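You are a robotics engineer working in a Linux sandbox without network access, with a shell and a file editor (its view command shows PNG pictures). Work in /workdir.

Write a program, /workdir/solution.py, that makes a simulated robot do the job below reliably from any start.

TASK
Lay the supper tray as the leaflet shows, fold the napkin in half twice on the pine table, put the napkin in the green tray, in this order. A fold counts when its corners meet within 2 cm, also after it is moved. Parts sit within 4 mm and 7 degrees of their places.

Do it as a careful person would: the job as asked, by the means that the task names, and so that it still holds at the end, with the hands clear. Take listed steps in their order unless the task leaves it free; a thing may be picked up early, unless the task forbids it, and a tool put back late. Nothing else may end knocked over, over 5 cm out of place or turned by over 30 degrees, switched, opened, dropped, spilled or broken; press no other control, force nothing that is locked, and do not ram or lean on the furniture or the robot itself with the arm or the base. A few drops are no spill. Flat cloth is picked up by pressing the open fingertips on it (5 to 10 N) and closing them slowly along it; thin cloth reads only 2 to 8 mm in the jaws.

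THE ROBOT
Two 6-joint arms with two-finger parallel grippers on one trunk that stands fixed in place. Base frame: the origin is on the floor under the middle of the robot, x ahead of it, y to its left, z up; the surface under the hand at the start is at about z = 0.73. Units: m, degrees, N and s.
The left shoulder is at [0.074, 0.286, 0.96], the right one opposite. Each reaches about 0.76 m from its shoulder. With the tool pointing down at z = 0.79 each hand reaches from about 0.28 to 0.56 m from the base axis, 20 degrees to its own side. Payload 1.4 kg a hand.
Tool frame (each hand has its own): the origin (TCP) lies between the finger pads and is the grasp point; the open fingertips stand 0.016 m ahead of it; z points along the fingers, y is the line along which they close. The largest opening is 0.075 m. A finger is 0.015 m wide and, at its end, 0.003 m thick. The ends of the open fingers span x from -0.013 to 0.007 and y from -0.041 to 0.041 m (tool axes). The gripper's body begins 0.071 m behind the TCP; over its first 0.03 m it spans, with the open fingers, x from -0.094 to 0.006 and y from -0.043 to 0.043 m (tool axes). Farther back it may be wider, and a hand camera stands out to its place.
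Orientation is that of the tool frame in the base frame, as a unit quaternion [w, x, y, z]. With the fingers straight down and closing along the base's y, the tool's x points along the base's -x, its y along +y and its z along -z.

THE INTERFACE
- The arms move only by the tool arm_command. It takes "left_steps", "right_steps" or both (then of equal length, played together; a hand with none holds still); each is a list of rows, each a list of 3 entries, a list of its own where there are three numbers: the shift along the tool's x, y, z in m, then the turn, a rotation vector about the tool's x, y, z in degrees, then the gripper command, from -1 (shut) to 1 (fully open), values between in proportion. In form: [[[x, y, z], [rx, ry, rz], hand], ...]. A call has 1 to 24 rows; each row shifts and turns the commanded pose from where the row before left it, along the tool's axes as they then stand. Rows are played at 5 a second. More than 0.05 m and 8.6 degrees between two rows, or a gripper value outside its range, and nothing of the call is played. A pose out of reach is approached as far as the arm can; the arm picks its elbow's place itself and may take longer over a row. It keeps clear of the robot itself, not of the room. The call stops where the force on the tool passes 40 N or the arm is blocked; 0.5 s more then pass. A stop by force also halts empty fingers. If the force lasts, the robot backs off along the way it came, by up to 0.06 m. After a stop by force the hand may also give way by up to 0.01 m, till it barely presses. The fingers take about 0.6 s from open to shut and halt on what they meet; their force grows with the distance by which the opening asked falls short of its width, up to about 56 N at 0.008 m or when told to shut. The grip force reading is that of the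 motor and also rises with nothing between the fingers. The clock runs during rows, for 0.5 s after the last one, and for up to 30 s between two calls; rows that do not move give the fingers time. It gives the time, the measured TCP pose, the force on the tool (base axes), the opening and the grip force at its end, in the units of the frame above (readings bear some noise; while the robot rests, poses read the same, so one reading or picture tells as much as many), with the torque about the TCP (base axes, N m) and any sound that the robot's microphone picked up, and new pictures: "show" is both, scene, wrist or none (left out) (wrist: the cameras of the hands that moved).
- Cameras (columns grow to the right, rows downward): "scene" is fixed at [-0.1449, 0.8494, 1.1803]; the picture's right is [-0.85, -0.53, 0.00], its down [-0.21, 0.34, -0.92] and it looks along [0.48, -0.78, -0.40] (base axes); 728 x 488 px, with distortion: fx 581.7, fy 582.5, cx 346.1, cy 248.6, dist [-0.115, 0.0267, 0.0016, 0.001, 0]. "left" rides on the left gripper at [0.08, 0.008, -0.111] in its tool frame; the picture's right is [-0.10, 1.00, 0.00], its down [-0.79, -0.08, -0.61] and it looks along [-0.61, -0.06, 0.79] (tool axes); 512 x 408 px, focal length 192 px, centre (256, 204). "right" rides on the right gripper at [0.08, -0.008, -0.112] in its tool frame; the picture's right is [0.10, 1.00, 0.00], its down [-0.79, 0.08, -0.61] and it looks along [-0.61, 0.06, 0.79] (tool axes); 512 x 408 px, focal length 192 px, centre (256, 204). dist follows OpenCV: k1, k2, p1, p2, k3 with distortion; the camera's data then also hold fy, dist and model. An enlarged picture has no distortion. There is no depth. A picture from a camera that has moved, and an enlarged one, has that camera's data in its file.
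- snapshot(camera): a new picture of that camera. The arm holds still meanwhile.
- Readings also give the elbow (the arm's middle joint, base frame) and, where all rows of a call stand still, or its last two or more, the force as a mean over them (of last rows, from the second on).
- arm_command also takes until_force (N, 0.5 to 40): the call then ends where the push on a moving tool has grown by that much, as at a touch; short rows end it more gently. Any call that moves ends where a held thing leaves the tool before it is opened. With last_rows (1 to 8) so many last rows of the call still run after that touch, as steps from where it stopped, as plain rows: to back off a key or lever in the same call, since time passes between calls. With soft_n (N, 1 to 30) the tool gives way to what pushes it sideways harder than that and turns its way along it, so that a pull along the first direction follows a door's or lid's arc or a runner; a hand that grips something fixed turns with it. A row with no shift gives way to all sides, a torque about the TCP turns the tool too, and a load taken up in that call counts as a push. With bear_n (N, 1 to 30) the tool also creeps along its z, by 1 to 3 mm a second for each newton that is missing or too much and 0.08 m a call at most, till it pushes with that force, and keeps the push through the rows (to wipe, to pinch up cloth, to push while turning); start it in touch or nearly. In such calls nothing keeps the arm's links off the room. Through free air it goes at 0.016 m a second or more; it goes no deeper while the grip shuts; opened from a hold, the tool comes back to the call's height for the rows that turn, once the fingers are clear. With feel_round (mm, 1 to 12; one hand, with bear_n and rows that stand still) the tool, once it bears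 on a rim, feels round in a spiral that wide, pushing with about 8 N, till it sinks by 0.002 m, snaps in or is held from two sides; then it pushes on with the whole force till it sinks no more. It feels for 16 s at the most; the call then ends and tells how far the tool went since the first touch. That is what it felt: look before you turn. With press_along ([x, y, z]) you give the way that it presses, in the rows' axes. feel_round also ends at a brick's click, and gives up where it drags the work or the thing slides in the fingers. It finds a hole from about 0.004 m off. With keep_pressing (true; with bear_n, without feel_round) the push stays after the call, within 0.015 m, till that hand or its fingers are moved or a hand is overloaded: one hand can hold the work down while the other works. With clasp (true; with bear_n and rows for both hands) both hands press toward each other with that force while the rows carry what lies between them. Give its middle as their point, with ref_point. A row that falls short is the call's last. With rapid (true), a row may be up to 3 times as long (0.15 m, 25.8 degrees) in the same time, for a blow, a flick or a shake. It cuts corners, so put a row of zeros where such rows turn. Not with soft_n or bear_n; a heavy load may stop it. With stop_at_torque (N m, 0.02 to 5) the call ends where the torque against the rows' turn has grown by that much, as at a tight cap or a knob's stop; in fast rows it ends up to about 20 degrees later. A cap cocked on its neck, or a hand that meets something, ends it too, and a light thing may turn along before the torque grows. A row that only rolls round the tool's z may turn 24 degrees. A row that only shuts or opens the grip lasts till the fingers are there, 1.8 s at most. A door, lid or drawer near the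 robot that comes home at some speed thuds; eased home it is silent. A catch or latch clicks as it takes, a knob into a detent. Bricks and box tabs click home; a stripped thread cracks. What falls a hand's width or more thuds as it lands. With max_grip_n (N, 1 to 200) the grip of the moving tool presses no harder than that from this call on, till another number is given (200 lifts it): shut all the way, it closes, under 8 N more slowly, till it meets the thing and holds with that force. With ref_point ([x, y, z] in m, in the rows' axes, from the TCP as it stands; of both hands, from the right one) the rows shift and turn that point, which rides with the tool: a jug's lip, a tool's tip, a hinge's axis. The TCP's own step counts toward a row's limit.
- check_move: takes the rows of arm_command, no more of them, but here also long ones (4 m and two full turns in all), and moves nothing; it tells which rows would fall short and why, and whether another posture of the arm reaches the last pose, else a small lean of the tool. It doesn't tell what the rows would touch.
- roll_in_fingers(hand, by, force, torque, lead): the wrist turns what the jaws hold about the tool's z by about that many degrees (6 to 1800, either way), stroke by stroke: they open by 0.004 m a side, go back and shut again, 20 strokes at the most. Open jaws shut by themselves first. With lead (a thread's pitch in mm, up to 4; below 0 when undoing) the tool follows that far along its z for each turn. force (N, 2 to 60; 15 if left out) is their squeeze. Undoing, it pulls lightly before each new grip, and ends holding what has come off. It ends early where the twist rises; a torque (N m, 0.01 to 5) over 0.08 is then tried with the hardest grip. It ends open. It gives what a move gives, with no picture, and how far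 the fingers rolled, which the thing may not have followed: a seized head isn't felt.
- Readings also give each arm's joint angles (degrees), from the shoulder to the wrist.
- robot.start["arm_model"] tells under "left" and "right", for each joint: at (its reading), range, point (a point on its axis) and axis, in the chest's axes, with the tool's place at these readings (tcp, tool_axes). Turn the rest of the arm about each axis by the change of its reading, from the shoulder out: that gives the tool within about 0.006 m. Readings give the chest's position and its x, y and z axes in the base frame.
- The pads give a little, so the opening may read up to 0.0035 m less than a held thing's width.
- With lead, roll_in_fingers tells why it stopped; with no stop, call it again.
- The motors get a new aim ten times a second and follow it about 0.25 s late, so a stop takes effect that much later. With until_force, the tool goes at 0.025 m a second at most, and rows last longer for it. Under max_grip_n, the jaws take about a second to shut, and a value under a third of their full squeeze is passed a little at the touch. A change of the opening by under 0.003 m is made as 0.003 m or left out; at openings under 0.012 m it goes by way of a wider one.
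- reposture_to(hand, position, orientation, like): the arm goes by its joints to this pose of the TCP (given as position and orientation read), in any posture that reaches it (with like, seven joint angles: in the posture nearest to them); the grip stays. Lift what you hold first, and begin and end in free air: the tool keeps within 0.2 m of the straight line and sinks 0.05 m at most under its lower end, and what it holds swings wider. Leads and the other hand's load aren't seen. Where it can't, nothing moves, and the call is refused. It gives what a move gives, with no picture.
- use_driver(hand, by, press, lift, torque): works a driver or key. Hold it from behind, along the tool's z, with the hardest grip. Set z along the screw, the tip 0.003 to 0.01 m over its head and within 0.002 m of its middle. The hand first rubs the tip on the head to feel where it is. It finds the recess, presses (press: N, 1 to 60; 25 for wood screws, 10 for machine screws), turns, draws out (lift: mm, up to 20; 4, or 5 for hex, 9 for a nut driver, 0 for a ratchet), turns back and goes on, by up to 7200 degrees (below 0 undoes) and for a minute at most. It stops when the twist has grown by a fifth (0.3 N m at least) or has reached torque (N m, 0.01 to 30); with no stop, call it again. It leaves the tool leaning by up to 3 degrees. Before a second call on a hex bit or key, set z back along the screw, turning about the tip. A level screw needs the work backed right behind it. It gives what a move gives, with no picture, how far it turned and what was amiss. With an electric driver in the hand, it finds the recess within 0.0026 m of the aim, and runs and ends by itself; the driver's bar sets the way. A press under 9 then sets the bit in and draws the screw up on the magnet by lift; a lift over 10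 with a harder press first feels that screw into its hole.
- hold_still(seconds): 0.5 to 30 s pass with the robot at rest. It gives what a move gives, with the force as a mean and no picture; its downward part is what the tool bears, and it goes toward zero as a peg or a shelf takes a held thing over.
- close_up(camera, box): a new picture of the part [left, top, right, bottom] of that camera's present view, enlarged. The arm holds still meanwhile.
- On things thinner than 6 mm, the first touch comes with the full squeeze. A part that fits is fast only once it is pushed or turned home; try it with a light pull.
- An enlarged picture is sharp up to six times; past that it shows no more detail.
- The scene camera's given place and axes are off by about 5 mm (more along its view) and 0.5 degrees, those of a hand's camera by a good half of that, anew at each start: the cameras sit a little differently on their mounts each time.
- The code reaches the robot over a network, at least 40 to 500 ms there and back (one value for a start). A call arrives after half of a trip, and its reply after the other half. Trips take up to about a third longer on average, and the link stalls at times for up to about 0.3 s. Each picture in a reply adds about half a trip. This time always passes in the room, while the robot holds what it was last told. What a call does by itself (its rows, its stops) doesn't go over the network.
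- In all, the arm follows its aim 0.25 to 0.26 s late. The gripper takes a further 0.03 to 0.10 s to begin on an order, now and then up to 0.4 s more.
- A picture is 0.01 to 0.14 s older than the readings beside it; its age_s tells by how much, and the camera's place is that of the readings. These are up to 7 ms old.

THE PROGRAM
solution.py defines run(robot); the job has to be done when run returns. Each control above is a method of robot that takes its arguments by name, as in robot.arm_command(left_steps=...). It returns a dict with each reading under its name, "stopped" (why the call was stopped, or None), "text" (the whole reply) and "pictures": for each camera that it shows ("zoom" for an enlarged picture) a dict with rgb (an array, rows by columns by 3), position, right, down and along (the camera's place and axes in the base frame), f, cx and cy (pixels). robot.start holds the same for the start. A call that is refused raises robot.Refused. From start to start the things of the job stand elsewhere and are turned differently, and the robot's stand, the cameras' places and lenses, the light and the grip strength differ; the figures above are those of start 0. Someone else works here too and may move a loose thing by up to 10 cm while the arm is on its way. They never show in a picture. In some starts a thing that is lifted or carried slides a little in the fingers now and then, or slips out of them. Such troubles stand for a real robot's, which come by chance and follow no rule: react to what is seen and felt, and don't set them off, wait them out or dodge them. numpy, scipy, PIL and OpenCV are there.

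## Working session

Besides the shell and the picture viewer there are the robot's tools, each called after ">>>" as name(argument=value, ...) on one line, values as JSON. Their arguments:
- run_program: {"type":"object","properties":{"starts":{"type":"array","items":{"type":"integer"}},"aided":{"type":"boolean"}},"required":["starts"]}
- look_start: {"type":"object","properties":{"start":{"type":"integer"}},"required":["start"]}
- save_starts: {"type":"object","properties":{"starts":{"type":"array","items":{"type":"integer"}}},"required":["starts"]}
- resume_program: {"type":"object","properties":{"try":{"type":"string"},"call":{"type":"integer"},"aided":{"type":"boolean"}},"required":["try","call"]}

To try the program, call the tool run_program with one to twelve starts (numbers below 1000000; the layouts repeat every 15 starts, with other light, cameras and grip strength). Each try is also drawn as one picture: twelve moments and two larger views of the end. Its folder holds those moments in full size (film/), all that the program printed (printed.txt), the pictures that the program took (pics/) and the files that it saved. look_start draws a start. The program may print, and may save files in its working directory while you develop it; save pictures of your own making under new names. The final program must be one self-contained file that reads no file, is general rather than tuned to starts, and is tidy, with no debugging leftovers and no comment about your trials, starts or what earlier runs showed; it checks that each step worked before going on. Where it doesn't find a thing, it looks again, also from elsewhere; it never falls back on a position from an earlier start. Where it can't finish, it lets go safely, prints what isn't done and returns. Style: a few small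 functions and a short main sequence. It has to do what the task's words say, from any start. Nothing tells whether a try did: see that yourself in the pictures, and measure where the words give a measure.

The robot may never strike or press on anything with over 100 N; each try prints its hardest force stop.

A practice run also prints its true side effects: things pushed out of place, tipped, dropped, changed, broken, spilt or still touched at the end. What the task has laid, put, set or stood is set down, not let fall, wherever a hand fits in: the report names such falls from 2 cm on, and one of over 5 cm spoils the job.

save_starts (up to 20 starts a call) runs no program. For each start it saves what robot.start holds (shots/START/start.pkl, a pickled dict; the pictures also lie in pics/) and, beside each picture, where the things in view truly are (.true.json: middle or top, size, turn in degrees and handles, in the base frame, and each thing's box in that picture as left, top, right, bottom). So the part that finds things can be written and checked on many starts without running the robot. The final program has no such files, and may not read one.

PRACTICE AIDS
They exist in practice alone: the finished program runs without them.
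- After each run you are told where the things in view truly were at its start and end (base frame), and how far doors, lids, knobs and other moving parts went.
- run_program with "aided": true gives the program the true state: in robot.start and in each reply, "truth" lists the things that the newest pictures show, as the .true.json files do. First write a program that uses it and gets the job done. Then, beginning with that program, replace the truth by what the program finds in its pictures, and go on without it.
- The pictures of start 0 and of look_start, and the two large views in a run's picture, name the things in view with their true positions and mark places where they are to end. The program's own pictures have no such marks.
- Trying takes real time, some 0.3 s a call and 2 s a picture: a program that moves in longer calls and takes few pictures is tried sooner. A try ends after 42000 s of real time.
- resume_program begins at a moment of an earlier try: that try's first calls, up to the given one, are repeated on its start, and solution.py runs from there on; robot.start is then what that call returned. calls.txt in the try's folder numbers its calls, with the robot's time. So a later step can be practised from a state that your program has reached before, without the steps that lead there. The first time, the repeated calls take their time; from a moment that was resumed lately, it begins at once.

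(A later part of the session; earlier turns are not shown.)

```bash
cd /workdir && cat src/f_finding.py src/g_laying.py
```

```text
# ---------------------------------------------------------------- finding a way

HOVER = 0.05
CLEAR = TABLE + 0.11    # a hand at this height passes over all that stands on the table


@functools.cache
def hand_points(opening):
    """Points all over the hand, in the tool's frame."""
    return np.concatenate([np.linspace(a, b, 5) for piece in gripper_pieces(opening) + WRIST
                           for a, b in itertools.combinations(np.array(piece), 2)])


def box_gaps(estimate, points, names):
    """How far each point stays from the nearest of these boxes."""
    gaps = np.ones(len(points))
    for name in estimate.slots.keys() & names:
        local, box = apply(np.linalg.inv(estimate.where(name)), points), BOXES[name]
        beside = (np.abs(local[:, :2] - np.outer(local[:, 2], (box.slope, 0))) - box.half).max(axis=1)
        gaps = np.minimum(gaps, np.maximum(beside, local[:, 2] - box.height))
    return gaps


def clearance(estimate, points, but=None):
    """How far the points stay from the wall, the leaflet and the vessels."""
    gaps = [points[:, 1].min() - estimate.get("wall")[0], box_gaps(estimate, points, ["leaflet"]).min()]
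    for name in VESSELS.keys() & estimate.slots.keys() - {but}:
        x, y, z = (points - estimate.get(name)[:3]).T
        gaps.append(np.maximum(np.hypot(x, y) - VESSELS[name].radius, z - VESSELS[name].height).min())
    return min(gaps)


def plan_way(arm, begin, end, points, heights, load=None):
    """The lowest, and then the straightest, way on which these points of the tool pass the other things."""
    def gap(frame):
        return clearance(arm.estimate, apply(frame, points), load)

    way = (end - begin)[:3, 3]
    halfway = arm.tool((arm.joints_for(begin)[0] + arm.joints_for(end)[0]) / 2)[:3, :3]
    asides = sorted(np.arange(-6, 7) * 0.02, key=abs)
    usable = functools.cache(lambda up: allowed(arm, [shifted(frame, up * UP) for frame in (begin, end)], arm.opening))
    for height, aside, share in itertools.product(heights, asides, (0.5, 0.25, 0.75)):
        if aside and not usable(height):
            continue
        bend = pose(begin[:3, 3] + share * way + aside * unit(np.cross(UP, way)), halfway)
        if load:
            bend[:3, :3] = advanced(begin, share * difference(begin, end))[:3, :3]
        path = [shifted(frame, height * UP) for frame in (begin, bend, end)]
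        needed = min(0.012, gap(path[0]) - 0.002, gap(path[2]) - 0.002)
        if all(gap(advanced(a, part * difference(a, b))) > needed for a, b in zip(path, path[1:])
               for part in np.linspace(0, 1, 9)) and allowed(arm, path, arm.opening):
            TRACE("way", height, share, round(aside, 2), round(needed, 3))  # DEV
            return path
    raise Failed("there is no free way for the hand")


def travel(arm, target, opening):
    """Take the empty hand up, across and down to a pose."""
    begin, end = (shifted(frame, max(0, CLEAR - frame[2, 3]) * UP) for frame in (arm.tool(), target))
    path = plan_way(arm, begin, end, hand_points(max(opening, arm.opening)), (0, -0.02, -0.035))
    move({arm: path + [target] * (not np.allclose(path[-1], target))}, opening=opening)


def overlook(arm, point, distance=0.32):
    """A pose from which the hand's camera has the point in the middle of its free view."""
    yaw = yaw_of(point - arm.chain.points[0])
    sight = arm.mount[:3, 3] + distance * np.array([-0.2, 0, 0.98])
    targets = [pose(point - pointing(yaw, tilt) @ sight, pointing(yaw, tilt)) for tilt in range(-10, 46, 5)]
    return max(targets, key=lambda target: min(arm.room(target), 25))


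# ---------------------------------------------------------------- finding the tableware

# How uncertain the place and the turn of a thing are.
STANDING = [0.02, 0.02, 0.0005, 0.01, 0.01, 1e-4]
PERCHED = [0.01, 0.01, 0.003, 0.08, 0.08, 1e-4]
LYING = [0.02, 0.02, 0.001, 0.015, 1e-4, 0.1]
HELD = [0.003, 0.003, 0.003, 0.03, 0.03, 0.03]
# Places to look at, in the tray's frame.
SEARCHED = [(0.17, 0, 0), (0.29, 0, 0), (0, 0.27, 0), (0, 0.38, 0), (0.2, 0.15, 0), (0, 0.15, 0), (0, 0, 0)]


def place_of(estimate, name):
    return estimate.where("tray") @ pose(PLACES[name])


def within_reach(arm):
    return np.linalg.norm(GRID - arm.chain.points[0, :2], axis=2) < 0.72


def spot_vessel(view, name):
    """The place with the best round rim of the right size and colour."""
    vessel = VESSELS[name]
    masks = from_above(view, TABLE + vessel.height)
    dx, dy = np.gradient(cv2.GaussianBlur(np.log(masks["rgb"] + 10), (0, 0), 0.8), axis=(0, 1))
    grain = np.sum((dx + 1j * dy) ** 2, axis=2) / (np.sum(dx ** 2 + dy ** 2, axis=2) + 0.003) * masks["seen"]
    cells = np.add.outer(np.arange(-30, 31), 1j * np.arange(-30, 31)) * CELL
    ring = np.exp(-((np.abs(cells) - vessel.radius) / CELL) ** 2)
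    roundness = signal.fftconvolve(grain, ring * np.exp(-2j * np.angle(cells)) / ring.sum(), "same").real
    colour, napkin = (cv2.GaussianBlur(np.float32(masks[key]), (0, 0), 0.7 * vessel.radius / CELL)
                      for key in (vessel.colour, "blue"))
    score = roundness * np.minimum(colour / (0.1 if vessel.colour == "navy" else 0.3), 1)
    score *= (napkin < 0.2) & within_reach(view.arm)
    cell = np.unravel_index(score.argmax(), score.shape)
    TRACE("spot", name, round(score[cell], 2), round(colour[cell], 2), GRID[cell])  # DEV
    return flat_pose(*GRID[cell]) if score[cell] > 0.35 else None


def spot_stick(view, name):
    """The pose of the best pale line, other than the one that the other chopstick makes."""
    estimate, height = view.arm.estimate, TABLE + STAND_TOP + STICK_THICK / 2
    masks = from_above(view, height)
    pale = np.log(masks["rgb"].min(axis=2) + 10)
    ridge = masks["seen"] & (cv2.morphologyEx(pale, cv2.MORPH_TOPHAT, np.ones((7, 7))) > 0.16)
    ridge &= within_reach(view.arm) & ~ndimage.binary_closing(masks["blue"], iterations=5)
    for other in set(STICKS) & estimate.slots.keys() - {name}:
        local = np.abs((GRID - estimate.get(other)[:2]) @ estimate.where(other)[:2, :2])
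        ridge &= (local[..., 0] > 0.007) | (local[..., 1] > STICK_HALF + 0.01)
    ground = masks["wood"] | masks["brown"] | masks["red"] | masks["blue"]
    score, x, y, yaw = best_match(ridge, ground, masks["seen"], [rectangle(0.002, STICK_HALF)], range(-50, 51, 2))
    TRACE("spot", name, np.round([score, x, y, yaw], 3))  # DEV
    if score < 0.3:
        return None
    across, along = np.meshgrid(np.arange(-5, 6) * CELL, np.arange(-70, 71) * CELL)
    band = apply(flat_pose(x, y, height, yaw), np.dstack([across, along, 0 * along]))
    ridge, brown, red, seen = (sample(mask, (band[..., 1::-1] - GRID[0, 0, ::-1]) / CELL) > 0.5
                               for mask in (ridge, masks["brown"], masks["red"], masks["seen"]))
    # The thick end is where the line begins; what shows beside the line tells what it lies on.
    end = 8 + np.correlate(ridge[:, 4:7].any(axis=1), np.r_[np.full(8, -2.0), np.ones(24)])[:70].argmax()
    if not seen[end - 4, 5]:
        return None
    rails = brown[end:end + 52].any() and brown[end + 52:end + 105].any()
    support = REST_TOP if red[end:].mean() > 0.2 else STAND_TOP if rails else 0
    end = view.on_plane(view.pixels(band[end, 5:6]), TABLE + support + STICK_THICK / 2)[0]
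    return flat_pose(*end, yaw) @ pose((0, STICK_HALF, 0))


def look(arm, reply=None):
    """The reply's picture, or else a new one; the trays in it tell the arm's present errors."""
    view = View(arm, reply["pictures"][arm.hand]) if reply else glance(arm)
    view.trays = [name for name in TRAYS if fit(view, name, 0.007, 0.45)]
    return view


def measure(arm, name, frame):
    """Find a thing close to where it is expected, in an enlarged picture; in the fingers it may have slid down."""
    estimate = arm.estimate
    view = glance(arm, np.concatenate([apply(frame, BODIES[name] + margin) for margin in circle(0.018, 4)]))
    outlines = STICK_OUTLINES if name in STICKS else [held_edges(name) if holding(arm) else EDGES[name]]
    if holding(arm):
        sigma, guesses = HELD, [(0.004, 0), (0.008, 0), (0.008, -0.01 * UP)]
    elif name in STICKS:
        sigma, guesses = LYING, [(0.006, along * frame[:3, 1]) for along in (0, 0.008, -0.008, 0.016)]
    else:
        on_tray = box_gaps(estimate, frame[None, :3, 3], ["tray"])[0] < 0.02
        sigma, guesses = PERCHED if on_tray else STANDING, [(0.008, 0), (0.004, 0)]
    for (reach, offset), edges in itertools.product(guesses, outlines):
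        estimate.put(name, shifted(frame, offset), sigma)
        if name in VESSELS and fit(view, name, reach, 0.77, edges=edges):
            return True
        if (name in STICKS and fit(view, name, reach, 0.75, edges=edges + 4 * edges[2:3])
                and fit(view, name, 0.002, edges=4 * edges[2:3])):
            return True
    estimate.put(name, frame, sigma)
    return False


def find(view, name):
    """Search the whole view for a piece of tableware; chopsticks side by side on their rests hide each other."""
    arm = view.arm
    frames = [spot_vessel(view, name)] if name in VESSELS else [spot_stick(view, name), place_of(arm.estimate, name)]
    return any(measure(arm, name, frame) for frame in frames if frame is not None)


def search(arm, names):
    """Look where the things were seen last, and then from elsewhere, till they are found."""
    estimate, missing = arm.estimate, list(names)
    tray = estimate.where("tray")
    points = [estimate.get(name)[:3] - 0.04 * LEFT * (name not in VESSELS)
              for name in names + ["stand"] * (names[0] in STICKS) if name in estimate.slots]
    for x, y, _ in points + list(apply(tray, SEARCHED if names[0] in VESSELS else SEARCHED[2:])):
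        travel(arm, overlook(arm, np.array([max(x, 0.28), max(y, tray[1, 3] - 0.03), TABLE])), WIDE)
        view = look(arm)
        missing = [name for name in missing if not find(view, name)]
        if not missing:
            return
    raise Failed(f"the {missing[0]} was not found")


# ---------------------------------------------------------------- laying the tray

def holds(name):
    """Ways to hold a thing, as the tilt and the tool's pose in the thing's frame."""
    if name in STICKS:
        return [(tilt, tips_at(np.array([0, -0.017, -0.002]), pointing(90, tilt))) for tilt in (0, -10, 10)]
    vessel, tilts = VESSELS[name], (0, 10, 20, 30, 35, 40, 45, 50)
    if 2 * vessel.radius < WIDE:
        return [(tilt, pose((-0.002, 0, 0.7 * vessel.height + 0.006), pointing(0, tilt))) for tilt in tilts]
    return [(tilt, tips_at(np.array([0.0002 * tilt - 0.005, side * (vessel.radius - 0.005), vessel.height - 0.015]),
                           pointing(0, tilt, -11 * side))) for side in (1, -1) for tilt in tilts]


def plan_grip(arm, name, opening):
    """The tool's poses, in the thing's frame, to take it where it is and to put it on its place."""
    estimate, plans = arm.estimate, []
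    # A vessel may be turned about its upright; a chopstick rolls about its length to suit the jaws.
    angles = np.arange(-135, 136, 15) if name in VESSELS else np.arange(0, 41, 5)
    spins = [pose(rotation=turn(np.radians(angle) * np.eye(3)[2 if name in VESSELS else 1])) for angle in angles]
    ends = level(estimate.where(name)), place_of(estimate, name)
    hands = hand_points(opening), hand_points(OPENINGS[name][2])

    def cost(tool, hand):
        gap = clearance(estimate, apply(tool, hand), name)
        room = min(arm.room(tool), arm.room(shifted(tool, HOVER * UP))) if gap > 0.003 else -1
        return 0.01 / min(gap, 0.02) + 8 / min(room, 35) if room > 2 else np.inf

    @functools.cache
    def free(end, spin, hold):
        tool = ends[end] @ spins[spin] @ holds(name)[hold][1]
        return allowed(arm, [shifted(tool, (-0.003, 0, HOVER)), tool], opening)

    turning = np.abs(np.subtract.outer(angles, angles)) / 300 if name in VESSELS else np.add.outer(angles, angles) / 30
    for k, (tilt, hold) in enumerate(holds(name)):
        costs = np.add.outer(*([cost(end @ spin @ hold, hand) for spin in spins] for end, hand in zip(ends, hands)))
        plans += [(costs[i, j] + turning[i, j] + abs(tilt) / 50, i, j, k)
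                  for i, j in np.argwhere(np.isfinite(costs)) if abs(angles[i] - angles[j]) < 170]
    for _, i, j, k in sorted(plans):
        if free(0, i, k) and free(1, j, k):
            TRACE("plan", name, round(_, 2), "tilt", holds(name)[k][0], "spins", angles[i], angles[j])  # DEV
            return spins[i] @ holds(name)[k][1], spins[j] @ holds(name)[k][1]
    raise Failed(f"the {name} can't be reached")


def pick_up(arm, name, hold, opening):
    """Close in on a thing, looking once more just before the fingers reach it, and take it; the hold it got."""
    estimate = arm.estimate

    def above(height):
        return shifted(level(estimate.where(name)) @ hold, height * UP)

    travel(arm, above(HOVER), opening)
    look(arm)
    for heights in ([0.03], [0.012, 0.0]):
        if not measure(arm, name, level(estimate.where(name))):
            raise Failed(f"the {name} is no longer there")
        for height in heights:
            steer({arm: above(height)})
    TRACE("picture", arm, name)  # DEV
    if np.linalg.norm(difference(arm.tool(), above(0))[:3]) > 0.006:
        raise Failed(f"the fingers did not get round the {name}")
    grip([arm], 0.0, 4, max_grip_n=30)
    if not holding(arm):
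        raise Failed(f"the fingers missed the {name}")
    # The shutting jaws bring the thing to their middle.
    aside = np.linalg.inv(arm.tool())[1] @ above(0)[:, 3]
    return np.linalg.inv(estimate.where(name)) @ arm.tool() @ pose((0, aside, 0))


def set_down(arm, name, hold):
    """Carry a thing to its place, see how it lies in the fingers, and lower it till it all but touches."""
    estimate = arm.estimate
    points = np.r_[hand_points(arm.opening), apply(np.linalg.inv(hold), BODIES[name])]
    path = plan_way(arm, arm.tool(), place_of(estimate, name) @ hold, points, (0.026, 0.045, 0.08), name)
    move({arm: path[:1]}, step=0.008)
    move({arm: path[1:]}, step=0.02)
    for heights in ([0.02, 0.015], [0.011, 0.007, 0.003, 0]):
        view = look(arm)
        if not holding(arm):
            raise Failed(f"the {name} slipped out of the fingers")
        if "tray" not in view.trays and find_tray(view, "tray", False):
            return set_down(arm, name, hold)
        if measure(arm, name, arm.tool() @ np.linalg.inv(hold)):
            hold = np.linalg.inv(estimate.where(name)) @ arm.tool()
        TRACE("error", arm, name)  # DEV
        for height in heights:
            steer({arm: shifted(place_of(estimate, name) @ hold, height * UP)})
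    TRACE("picture", arm, name)  # DEV
    grip([arm], max(OPENINGS[name][2], arm.opening + 0.0033), 2)
    steer({arm: shifted(arm.tool(), HOVER * UP)})


def let_go(arm):
    """Lower what the hand holds till it touches down, open the fingers and raise the hand."""
    if holding(arm):
        for _ in range(3):
            grip([arm], 0.0, 20, bear_n=3)
        grip([arm], min(WIDE, arm.opening + 0.012), 2)
    if arm.tool()[2, 3] < CLEAR:
        play({arm: [(shifted(arm.aim, height * UP), arm.asked) for height in np.linspace(0.01, 0.06, 6)]})


def in_place(estimate, name, within):
    off = np.linalg.inv(place_of(estimate, name)) @ estimate.where(name)
    TRACE("off", name, np.round(off[:3, 3] * 1e3, 1), round(lean_of(off), 1))  # DEV
    if name in VESSELS:    # a vessel that stands level near its ring stands in it
        return np.linalg.norm(off[:3, 3]) < 0.005 and lean_of(off) < 3.5
    return np.linalg.norm(off[:2, 3]) < within and abs(yaw_of(off[:3, 0])) < 4


def lay(arm, name, seen=False):
    """Put a thing on its place, trying again till it is seen to sit there."""
    estimate = arm.estimate
    for tries in range(7):
        if not seen:
            search(arm, [name])
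        if in_place(estimate, name, min(0.003 + 0.0003 * tries, 0.004)):
            return
        beside = name in STICKS and np.linalg.norm(difference(estimate.where(name), place_of(estimate, name))[:3]) < 0.04
        opening = OPENINGS[name][2 if beside else 0]
        try:
            grip([arm], opening, 2)    # how near the hand may come to the robot's body depends on it
            take, put = plan_grip(arm, name, opening)
            set_down(arm, name, put @ np.linalg.inv(take) @ pick_up(arm, name, take, opening))
            look(arm)
            seen = measure(arm, name, place_of(estimate, name))
        except Failed as trouble:
            print(f"Trying the {name} again: {trouble}")
            let_go(arm)
            seen = False
    raise Failed(f"the {name} is not in its place")


def square_sticks(arm):
    """Close the jaws loosely round both chopsticks, as laying the second one pushes the first aside."""
    middle = np.mean([place_of(arm.estimate, name) for name in STICKS], axis=0)
    grip([arm], 0.034, 2)
    for roll in range(0, 26, 5):
        target = middle @ tips_at(np.array([0.0006, -0.005, -0.004 - 0.00015 * roll]), pointing(90, 0, roll))
        if allowed(arm, [shifted(target, (-0.003, 0, HOVER)), target], arm.asked):
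            travel(arm, shifted(target, 0.03 * UP), arm.asked)
            look(arm)
            for height in (0.012, 0.005, 0):
                steer({arm: shifted(target, height * UP)})
            grip([arm], 0.018, 3)
            TRACE("tips", arm)  # DEV
            grip([arm], 0.03, 2)
            return steer({arm: shifted(target, HOVER * UP)})


def misplaced(arm):
    """Look over the tray: the things that are not in their places, and whether they were seen near them."""
    estimate = arm.estimate
    travel(arm, estimate.where("tray") @ lookout(0.012, -0.007, 0.18, 25, 0), WIDE)
    look(arm)
    seen = {name: measure(arm, name, place_of(estimate, name)) for name in PLACES}
    return {name: seen[name] for name in PLACES if not (seen[name] and in_place(estimate, name, 0.0034))}
```

```bash
cd /workdir && cat src/b_models.py; cat dev/ed.py; cat dev/build.py
```

```text
# ---------------------------------------------------------------- what things look like

class Edge(namedtuple("Edge", "rows outward colour top_only")):
    """The outermost of some rows of points, one under the other; its colour falls off outward.

    With top_only it counts only where the topmost row is outermost.
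    """

    def seen_from(self, camera):
        rays = self.rows - camera[:3, 3]
        outermost = np.arctan2(np.sum(rays * self.outward, axis=2), -rays[..., 2]).argmax(axis=0)
        points = self.rows[outermost, np.arange(len(outermost))]
        return points, np.cross(UP, self.outward), ~(self.top_only & (outermost > 0))


class Silhouette(namedtuple("Silhouette", "body cover colour")):
    """The outline of a convex body, where another one does not cover it."""

    def seen_from(self, camera):
        def flat(points):
            local = apply(np.linalg.inv(camera), points)
            return np.float32(1000 * local[:, :2] / local[:, 2:])

        corners = self.body[cv2.convexHull(flat(self.body), clockwise=True, returnPoints=False).ravel()]
        points = np.concatenate([np.linspace(a, b, 1 + int(np.linalg.norm(b - a) / 0.004), endpoint=False)
                                 for a, b in zip(corners, np.roll(corners, -1, axis=0))])
        ways, cover = np.roll(points, -1, axis=0) - points, cv2.convexHull(flat(self.cover))
        shown = [cv2.pointPolygonTest(cover, point.tolist(), True) < -5 for point in flat(points + ways / 2)]
        return points + ways / 2, unit(ways), np.array(shown)


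PINE_WARMTH, PINE_TINT, PINE_LIGHT = 0.39, 0.04, 115
CONTRAST = {
    "red": lambda r, g, b: r - 1.6 * g + 0.45 * b,
    "gold": lambda r, g, b: g - 0.6 * b,
    "green": lambda r, g, b: (1.5 * g - r - 0.5 * b) * 70 / (g + 60),
    "celadon": lambda r, g, b: 1.6 * g - r,
    "navy": lambda r, g, b: b - r,
    "white": lambda r, g, b: np.minimum(r, b),
}


def lathed(profile):
    return np.concatenate([circle(radius) + z * UP for radius, z in profile])


def round_edge(profile, colour, top_only=False, centre=(0, 0), sense=1):
    return Edge(lathed(profile).reshape(len(profile), -1, 3) + (*centre, 0), sense * circle(1.0), colour, top_only)


def straight_edges(corners, heights, colour, trim, top_only=False):
    """The sides of an anticlockwise polygon, without its corners."""
    corners, edges = np.pad(corners, ((0, 0), (0, 1))), []
    for a, b in zip(corners, np.roll(corners, -1, axis=0)):
        along, count = unit(b - a), max(6, int(np.linalg.norm(b - a) / 0.008))
        rows = np.array([np.linspace(a + trim * along, b - trim * along, count) + z * UP for z in heights])
        edges.append(Edge(rows, np.tile(np.cross(along, UP), (count, 1)), colour, top_only))
    return edges


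def rectangle(x, y):
    return np.array([(x, y), (-x, y), (-x, -y), (x, -y)])


TRAY_HALF, TRAY_FLOOR, REST_TOP = (0.085, 0.1375), 0.005, 0.0195
GREEN_HALF, GREEN_FLOOR, GREEN_RIM = 0.105, 0.005, 0.030
STICK_HALF, STICK_THICK, STAND_TOP = 0.106, 0.007, 0.0135
NAPKIN, CLOTH = 0.322, 0.0013

# What stands in the hands' way: half its ground plan, its height, and how much it leans back.
Box = namedtuple("Box", "half height slope")
BOXES = {
    "tray": Box(TRAY_HALF, 0.012, 0),
    "green tray": Box((GREEN_HALF, GREEN_HALF), GREEN_RIM, 0),
    "stand": Box((0.032, 0.095), 0.02, 0),
    "leaflet": Box((0.09, 0.21), 0.27, 0.7),
}

# The rim's radius and height, the same for points down the wall, and the radius of the foot.
Vessel = namedtuple("Vessel", "radius height wall foot colour")
VESSELS = {
    "rice bowl": Vessel(0.0497, 0.0545, [(0.0497, 0.0545), (0.043, 0.023)], 0.0243, "white"),
    "relish dish": Vessel(0.0287, 0.0265, [(0.0265, 0.0265), (0.0287, 0.0255), (0.0273, 0.013)], 0.0182, "green"),
    "tea cup": Vessel(0.0267, 0.0575, [(0.0267, 0.0575), (0.0255, 0.02), (0.0248, 0.014)], 0.0201, "navy"),
}
FOOT, RING = 0.006, 0.0043    # the height of the feet, and how far outside them the tray's gold rings run
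STICKS = ("first chopstick", "second chopstick")

# The leaflet's steps, as places in the tray's frame: x away from the diner, y to the diner's left.
PLACES = {
    "rice bowl": (0.0225, 0.078, TRAY_FLOOR),
    "relish dish": (0.030, -0.018, TRAY_FLOOR),
    "tea cup": (0.030, -0.094, TRAY_FLOOR),
    "first chopstick": (-0.0615, 0, REST_TOP + STICK_THICK / 2),
    "second chopstick": (-0.05, 0, REST_TOP + STICK_THICK / 2),
}
# The jaws' opening before a thing is taken, while it is held, and to let it go.
OPENINGS = {"rice bowl": (0.03, 0.005, 0.02), "relish dish": (WIDE, 0.057, 0.068),
            "tea cup": (WIDE, 0.053, 0.066), **dict.fromkeys(STICKS, (0.018, 0.006, 0.0095))}

STICK_PLAN = rectangle(0.003, STICK_HALF) * [(0.8, 1), (0.8, 1), (1.17, 1), (1.17, 1)]
# A chopstick's outline, and that of its top alone for when its sides are in the shade. The third edge is the thick end.
STICK_OUTLINES = [straight_edges(STICK_PLAN, heights, "white", 0.001) for heights in ((0.003, -0.003), (0.003,))]
BODIES = {**{name: lathed([*v.wall, (v.foot, 0)]) for name, v in VESSELS.items()},
          **dict.fromkeys(STICKS, np.concatenate([side.rows[0] for side in STICK_OUTLINES[0]]))}
EDGES = {
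    # The vessels are known by their rims alone, as their glossy walls mirror what they stand on.
    "rice bowl": [round_edge([VESSELS["rice bowl"][:2]], "white")],
    "relish dish": [round_edge([VESSELS["relish dish"][:2]], "celadon")],
    "tea cup": [round_edge([(0.0267, 0.0575), (0.0255, 0.013)], "navy", True),
                round_edge([(0.0235, 0.0575)], "navy", sense=-1)],
    "tray": straight_edges(rectangle(*TRAY_HALF), (0.013, 0.004), "red", 0.016)
    + [round_edge([(v.foot + RING + sense * 0.002, z) for z in (0.010, TRAY_FLOOR)], "gold", True, PLACES[name][:2], sense)
       for name, v in VESSELS.items() for sense in (1, -1)],
    "green tray": straight_edges(rectangle(GREEN_HALF, GREEN_HALF), (GREEN_RIM, 0), "green", 0.02, True),
}


def held_edges(name):
    """A vessel in the hand shows from the side, so all of its outline is used."""
    vessel = VESSELS[name]
    body, foot = (lathed([*part, (vessel.foot, FOOT)]) for part in (vessel.wall, [(vessel.foot, 0)]))
    return [Silhouette(body, foot, vessel.colour), Silhouette(foot, body, vessel.colour), *EDGES[name][1:]]


# Convex pieces of the gripper in the tool's frame; a finger's y counts from its inner face.
FINGER = [
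    [(0.006, 0, TIP), (0.006, 0.003, TIP), (-0.009, 0, TIP), (-0.009, 0.003, TIP),
     (0.006, 0, -0.056), (0.006, 0.022, -0.056), (-0.05, 0, -0.056), (-0.05, 0.022, -0.056)],
    [(-0.009, 0, TIP), (-0.094, 0, -0.05), (-0.094, 0.008, -0.056), (0, 0, -0.056), (0, 0.02, -0.056)],
]
PALM = list(itertools.product((-0.09, 0.006), (-0.05, 0.05), (-0.056, -0.1)))
WRIST = [list(itertools.product((0.0, 0.1), (-0.025, 0.025), (-0.1, -0.135))),
         list(itertools.product((-0.09, 0.0), (-0.045, 0.045), (-0.1, -0.2)))]
FINGER_END = np.array([(0.005, 0.0077, -0.012), (0.006, 0.0027, 0.015), (0.006, 0.0002, TIP),
                       (-0.008, 0.0002, TIP), (-0.02, 0.0002, 0.004)])


def gripper_pieces(opening):
    return [(np.array(piece) + [0, opening / 2, 0]) * [1, side, 1]
            for piece in FINGER for side in (1, -1)] + [np.array(PALM)]


def sub(p,a,b):
    p='/workdir/'+p; s=open(p).read(); assert s.count(a)==1,(p,s.count(a),a); open(p,'w').write(s.replace(a,b))
"""build.py final | build.py a.py+b.py+.. [RUN:CALL ...] -> solution.py ; RUN:CALL embeds the state after that call (resume(r) restores it)"""
import sys,glob,pickle,zlib,base64,numpy as np
src=''.join(open(f).read() for f in sorted(glob.glob('/workdir/src/*.py')))
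a=sys.argv[1:]
if a==['final']: out=''.join(l for l in src.splitlines(True) if not l.rstrip().endswith('# DEV')).rstrip()+'\n'
else:
    out=src+open('/workdir/dev/head.py').read(); B={}
    for x in a[1:]:
        run,call=x.split(':'); log=pickle.load(open('/workdir/runs/%s/log.pkl'%run.replace('_','_start'),'rb')); call=int(call)
        s={k:v for k,v in log[0][2].items() if k not in('truth','text')}
        s['pictures']={c:{**p,'rgb':np.zeros_like(p['rgb'])} for c,p in s['pictures'].items()}
        T={}
        for e in log[:call+1]:
            for t in e[2].get('truth') or []: T[t['name']]=t
        r=[e[2] for e in log[:call+1] if 'left_position' in e[2]][-1]
        B[int(run.split('_')[1])]=(list(r['left_position'])+list(r['right_position']),base64.b64encode(zlib.compress(pickle.dumps((s,log[call+1][3],T)))).decode())
    out+='\nBLOBS=%r\n'%B
    if a: out+=''.join(open('/workdir/dev/'+f).read() for f in a[0].split('+'))
compile(out,'solution.py','exec'); open('/workdir/solution.py','w').write(out); print(len(out.splitlines()),'lines')
```

```bash
cd /workdir && for d in runs/03[4-8]_start{154,169,184,199}; do [ -d $d ] && { echo == $d; grep -E "lever|spread|corners|caught|tips" $d/out.txt | head -14 | cut -c1-260; }; done; cat dev/head.py | head -120
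```

```text
== runs/034_start154
   corners [[741, 153], [421, 173], [401, -149], [715, -173]] [1, 0, 1, 1]
   NOTE spread [-3. -3.  8.] gain 20 slack 1 [0, 2] 
   corners [[721, 165], [419, 171], [421, -151], [733, -151]] [1, 0, 1, 1]
   NOTE spread [-4. -9.  3.] gain 10 slack 20 [0, 2] caught
   corners [[723, 169], [419, 171], [409, -137], [723, -153]] [1, 0, 1, 1]
   NOTE spread [  0. -16.   5.] gain 25 slack 17 [0, 2] 
   corners [[711, 181], [417, 169], [423, -157], [737, -143]] [1, 0, 1, 1]
   NOTE spread [ -1. -12.   0.] gain 9 slack 11 [0, 2] caught
   corners [[719, 179], [413, 165], [413, -139], [727, -147]] [1, 1, 1, 1]
   NOTE spread [ -2. -19.   3.] gain 21 slack 18 [1, 2] 
   corners [[713, 185], [413, 167], [421, -157], [735, -147]] [1, 0, 1, 1]
   NOTE spread [ -0. -15.   0.] gain 10 slack 6 [0, 2] caught
   corners [[713, 183], [411, 165], [419, -149], [731, -143]] [1, 0, 1, 1]
   NOTE spread [  1. -19.   1.] gain 17 slack 12 [0, 2] 
== runs/035_start169
   corners [[743, 151], [423, 173], [402, -155], [722, -176]] [1, 0, 1, 1]
   NOTE spread [-8. -7.  5.] gain 16 slack 0 [1, 3] 
   corners [[729, 151], [423, 171], [407, -153], [725, -175]] [1, 0, 1, 1]
   NOTE spread [-5. -7.  4.] gain 14 slack 13 [0, 2] caught
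   NOTE lever 0.5 -0.8 0.002 [ 10. -37.   3.]
   NOTE caught [ -15. -103.    5.] [0.426, 0.255, 0.745] -80.0 0
   NOTE lever 0.7 4.1 0.002 [ 11. -35.   4.]
   NOTE caught [ -15. -103.    5.] [0.426, 0.255, 0.745] -80.0 0
   NOTE lever 0.7 9.8 0.0022 [ 11. -36.   4.]
   NOTE caught [ -15. -103.    5.] [0.426, 0.255, 0.745] -80.0 0
   NOTE lever 0.7 15.2 0.0028 [ 11. -37.   5.]
   NOTE caught [ -15. -103.    5.] [0.426, 0.255, 0.745] -80.0 0
   NOTE lever 0.8 20.7 0.0038 [ 11. -39.   7.]
   NOTE caught [ -15. -111.   14.] [0.426, 0.255, 0.745] -80.0 0
== runs/036_start184
   corners [[743, 148], [423, 171], [403, -157], [723, -178]] [1, 0, 1, 1]
   NOTE spread [-5. -0.  7.] gain 17 slack 0 [1, 3] 
   corners [[720, 164], [423, 168], [419, -157], [734, -159]] [1, 0, 1, 1]
   NOTE spread [-1. -7.  3.] gain 10 slack 15 [0, 2] caught
   NOTE lever 0.5 -1.2 0.0042 [ 11. -35.   4.]
   NOTE caught [ -16. -103.    5.] [0.425, 0.256, 0.745] -80.0 0
   NOTE lever 0.7 3.8 0.0019 [ 11. -33.   4.]
   NOTE caught [ -16. -103.    5.] [0.425, 0.256, 0.745] -80.0 0
   NOTE lever 0.7 8.9 0.0019 [ 11. -33.   5.]
   NOTE caught [ -16. -103.    5.] [0.425, 0.256, 0.745] -80.0 0
   NOTE lever 0.7 14.0 0.0019 [ 12. -34.   5.]
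   NOTE caught [ -16. -103.    5.] [0.425, 0.256, 0.745] -80.0 0
   NOTE lever 0.8 19.0 0.0019 [ 12. -35.   6.]
   NOTE caught [ -16. -103.    5.] [0.425, 0.256, 0.745] -80.0 0
== runs/038_start199
   corners [[747, 150], [424, 176], [402, -153], [722, -177]] [1, 0, 1, 1]
   NOTE spread [-6.  1.  8.] gain 17 slack 0 [1, 3] 
   corners [[730, 161], [423, 174], [412, -153], [725, -166]] [1, 0, 1, 1]
   NOTE spread [-2. -4.  5.] gain 14 slack 8 [0, 2] caught
   NOTE lever 0.5 -0.9 0.0017 [ 10. -36.   5.]
   NOTE caught [ -16. -103.    5.] [0.427, 0.267, 0.745] -79.0 0
   NOTE lever 0.7 4.7 0.0017 [ 11. -33.   5.]
   NOTE caught [ -16. -103.    5.] [0.427, 0.267, 0.745] -79.0 0
   NOTE lever 0.7 10.0 0.0017 [ 10. -33.   5.]
   NOTE caught [ -17. -103.    5.] [0.428, 0.266, 0.745] -79.0 0
   NOTE lever 0.7 15.2 0.0017 [ 11. -33.   4.]
   NOTE caught [ -16. -103.    5.] [0.428, 0.265, 0.745] -79.0 0
   NOTE lever 0.8 20.5 0.0017 [ 12. -33.   4.]
   NOTE caught [ -16. -103.    5.] [0.428, 0.265, 0.745] -79.0 0


# ================================================================ dev harness
import sys, pickle, time, traceback, base64, zlib
np.set_printoptions(linewidth=200, suppress=True, precision=4)
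A = np.array
class Rec:
    def __init__(s, robot):
        s.r = robot; s.start = robot.start; s.Refused = robot.Refused; s.log = [('start', {}, robot.start, None)]; s.last = dict(robot.start); s.arms = []; s.T = {}; s.note(robot.start); s.extra = {}; s.t0 = time.time()
    def note(s, r):
        st = [t for t in r.get('truth') or [] if t['name'] == 'long chopstick']
        if st: s.T['sticks'] = st
        for t in r.get('truth') or []: s.T[t['name']] = t
    def state(s):
        if not s.arms: return None
        e = s.arms[0].estimate
        return pickle.dumps((e.__dict__, [{k: v for k, v in a.__dict__.items() if k not in ('robot', 'estimate', 'chain')} for a in s.arms], s.extra))
    def __getattr__(s, n):
        def f(**k):
            st = s.state()
            if time.time() - s.t0 > 2700: raise RuntimeError('wall time')
            r = getattr(s.r, n)(**k); s.last.update(r); s.note(r)
            q = dict(r); q['pictures'] = {c: {**p, 'rgb': cv2.imencode('.jpg', p['rgb'], [cv2.IMWRITE_JPEG_QUALITY, 94, cv2.IMWRITE_JPEG_SAMPLING_FACTOR, cv2.IMWRITE_JPEG_SAMPLING_FACTOR_444])[1].ravel()} for c, p in (r.get('pictures') or {}).items()}
            s.log.append((n, k, q, st))
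            o = {a: b for a, b in k.items() if not a.endswith('_steps') and b != 'none'}
            if 't' in r and n != 'snapshot':
                print('#%d t=%.1f' % (len(s.log) - 1, r['t']), o or '', r.get('stopped') or '', *['%s%d %s F%s o=%.1f g=%.0f' % (h[0], len(k[h + '_steps']), np.round(r[h + '_position'], 3), r[h + '_force'], r[h + '_opening'] * 1e3, r[h + '_grip_force']) for h in HANDS if h + '_steps' in k])
            elif n == 'check_move': 'fall short' in r['text'] and print('#%d' % (len(s.log) - 1), r['text'][:110])
            else: print('#%d' % (len(s.log) - 1), n, o)
            return r
        return f
REC = [None]
def TRACE(kind, *a):
    if kind == 'fit':
        view, name, mean, points, pixels, found, matched, res = a
        d = difference(view.arm.tool(), view.arm.tool(mean=mean)); e = view.arm.estimate
        print('   fit', view.arm.hand[0], name, len(found), int(found.sum()), int(matched), round(float(np.median(abs(res))), 2), 'arm', np.round(d[:3] * 1e3, 1), np.round(np.degrees(d[3:]), 1), 'at', np.round(e.get(name, mean)[:3], 4), np.round(np.degrees(e.get(name, mean)[3:]), 1))
    elif kind == 'final':
        for n in PLACES: print('FINAL', end=''); TRACE('error', a[0], n)
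        print()
    elif kind == 'picture0': a[0].robot.snapshot(camera=a[0].hand)
    elif kind == 'arms': REC[0].arms = a[0]
    elif kind == 'picture': a[0].robot.snapshot(camera=a[0].hand); TRACE('error', *a)
    elif kind == 'error':
        arm, n = a; e = arm.estimate; T = REC[0].T
        if 'supper tray' not in T: return
        tr = T['supper tray']; W = np.linalg.inv(flat_pose(*tr['centre'][:2], TABLE, tr['yaw'] + 90)); L = np.linalg.inv(e.where('tray')) @ e.where(n)
        h = VESSELS[n].height / 2 if n in VESSELS else 0; c = apply(L, [0, 0, h])
        t = T[n] if n in VESSELS else min(T['sticks'], key=lambda t: np.linalg.norm(apply(W, t['centre']) - c))
        print('   ERR', n, 'est-true', np.round((c - apply(W, t['centre'])) * 1e3, 1), 'true-place', np.round((apply(W, t['centre']) - PLACES[n] - UP * h) * 1e3, 1), 'tilt', round(lean_of(L), 1), t.get('tilt'), 'yaw', round(yaw_of(L[:3, 0]), 1), t.get('yaw'))
    elif kind == 'drift': print('   drift', a[0], *['%s%s' % ((d[:3] * 1e3).round(1), np.degrees(d[3:]).round(1)) for d in (difference(g, m.tool()) for m, g in a[1].items())])
    elif kind == 'tips': a[0].robot.close_up(camera=a[0].hand, box=[126, 70, 386, 278])
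    elif kind == 'napkin':
        t = REC[0].T.get('napkin')
        if t: print('  napkin', a[0], t['own_corners'], t['top_z'], t['lies_open'])
    elif kind == 'corners':
        t = REC[0].T.get('napkin'); print('   corners', (a[0][:, :2] * 1e3).round().astype(int).tolist(), *[(np.array(x) * 1).tolist() for x in a[1:]])
        if t: print('  napkin seen', t['own_corners'], t['top_z'], t['lies_open'])
    elif kind == 'caught':
        T = REC[0].T
        if 'napkin' in T: g = T['green tray']; print('   NOTE caught', np.round(apply(np.linalg.inv(flat_pose(*g['centre'][:2], TABLE, g['yaw'] + 90)), T['napkin']['own_corners'][2]) * 1e3), g['centre'], g['yaw'], g.get('tilt'))
    elif kind == 'scene': scene_zoom(*a)
    elif kind == 'truth':
        for n in a:
            t = REC[0].T.get(n)
            for t in (t if isinstance(t, list) else [t] if t else []): print('   TRUTH', n, {k: v for k, v in t.items() if k not in ('name', 'box', 'size', 'corners')})
    else: print('  ', kind, *a)
def scene_zoom(p, w):
    r = REC[0]; c = r.start['pictures']['scene']; d = A(p) - c['position']
    x, y = d @ c['right'] / (d @ c['along']), d @ c['down'] / (d @ c['along']); s = 1 + c['dist'][0] * (x * x + y * y)
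    u = A([c['f'] * x * s + c['cx'], c['f'] * y * s + c['cy']]); h = w * c['f'] / np.linalg.norm(d); H, W = c['rgb'].shape[:2]
    try: r.close_up(camera='scene', box=[int(max(0, u[0] - h)), int(max(0, u[1] - h * .67)), int(min(W, u[0] + h)), int(min(H, u[1] + h * .67))])
    except r.Refused as e: print(e)
def resume(rec):
    now = rec.start; k = min(BLOBS, key=lambda k: np.linalg.norm(np.r_[now['left_position'], now['right_position']] - BLOBS[k][0]))
    start, state, T = pickle.loads(zlib.decompress(base64.b64decode(BLOBS[k][1]))); rec.start = start; rec.T = {**T, **rec.T}; rec.log[0] = ('start', {}, {**start, 'truth': list(T.values())}, None)
    e, arms_state, rec.extra = pickle.loads(state); est = Estimate(); arms = [Arm(rec, h, est) for h in HANDS]; est.__dict__.update(e)
    for a, d in zip(arms, arms_state): a.__dict__.update(d); a.aim = a.reading; a.load = 0; a.asked = a.opening * (a.opening > .009)
    rec.arms = arms
    return arms, k
_run = globals().get('run')
def run(robot):
    sys.stdout = open('out.txt', 'w', buffering=1)
    rec = REC[0] = Rec(robot); t0 = time.time(); c0 = time.process_time()
    try: (globals().get('main') or _run)(rec)
    except Exception: traceback.print_exc(file=sys.stdout)
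    finally: pickle.dump(rec.log, open('log.pkl', 'wb')); print('wall', time.time() - t0, 'cpu', time.process_time() - c0)
```

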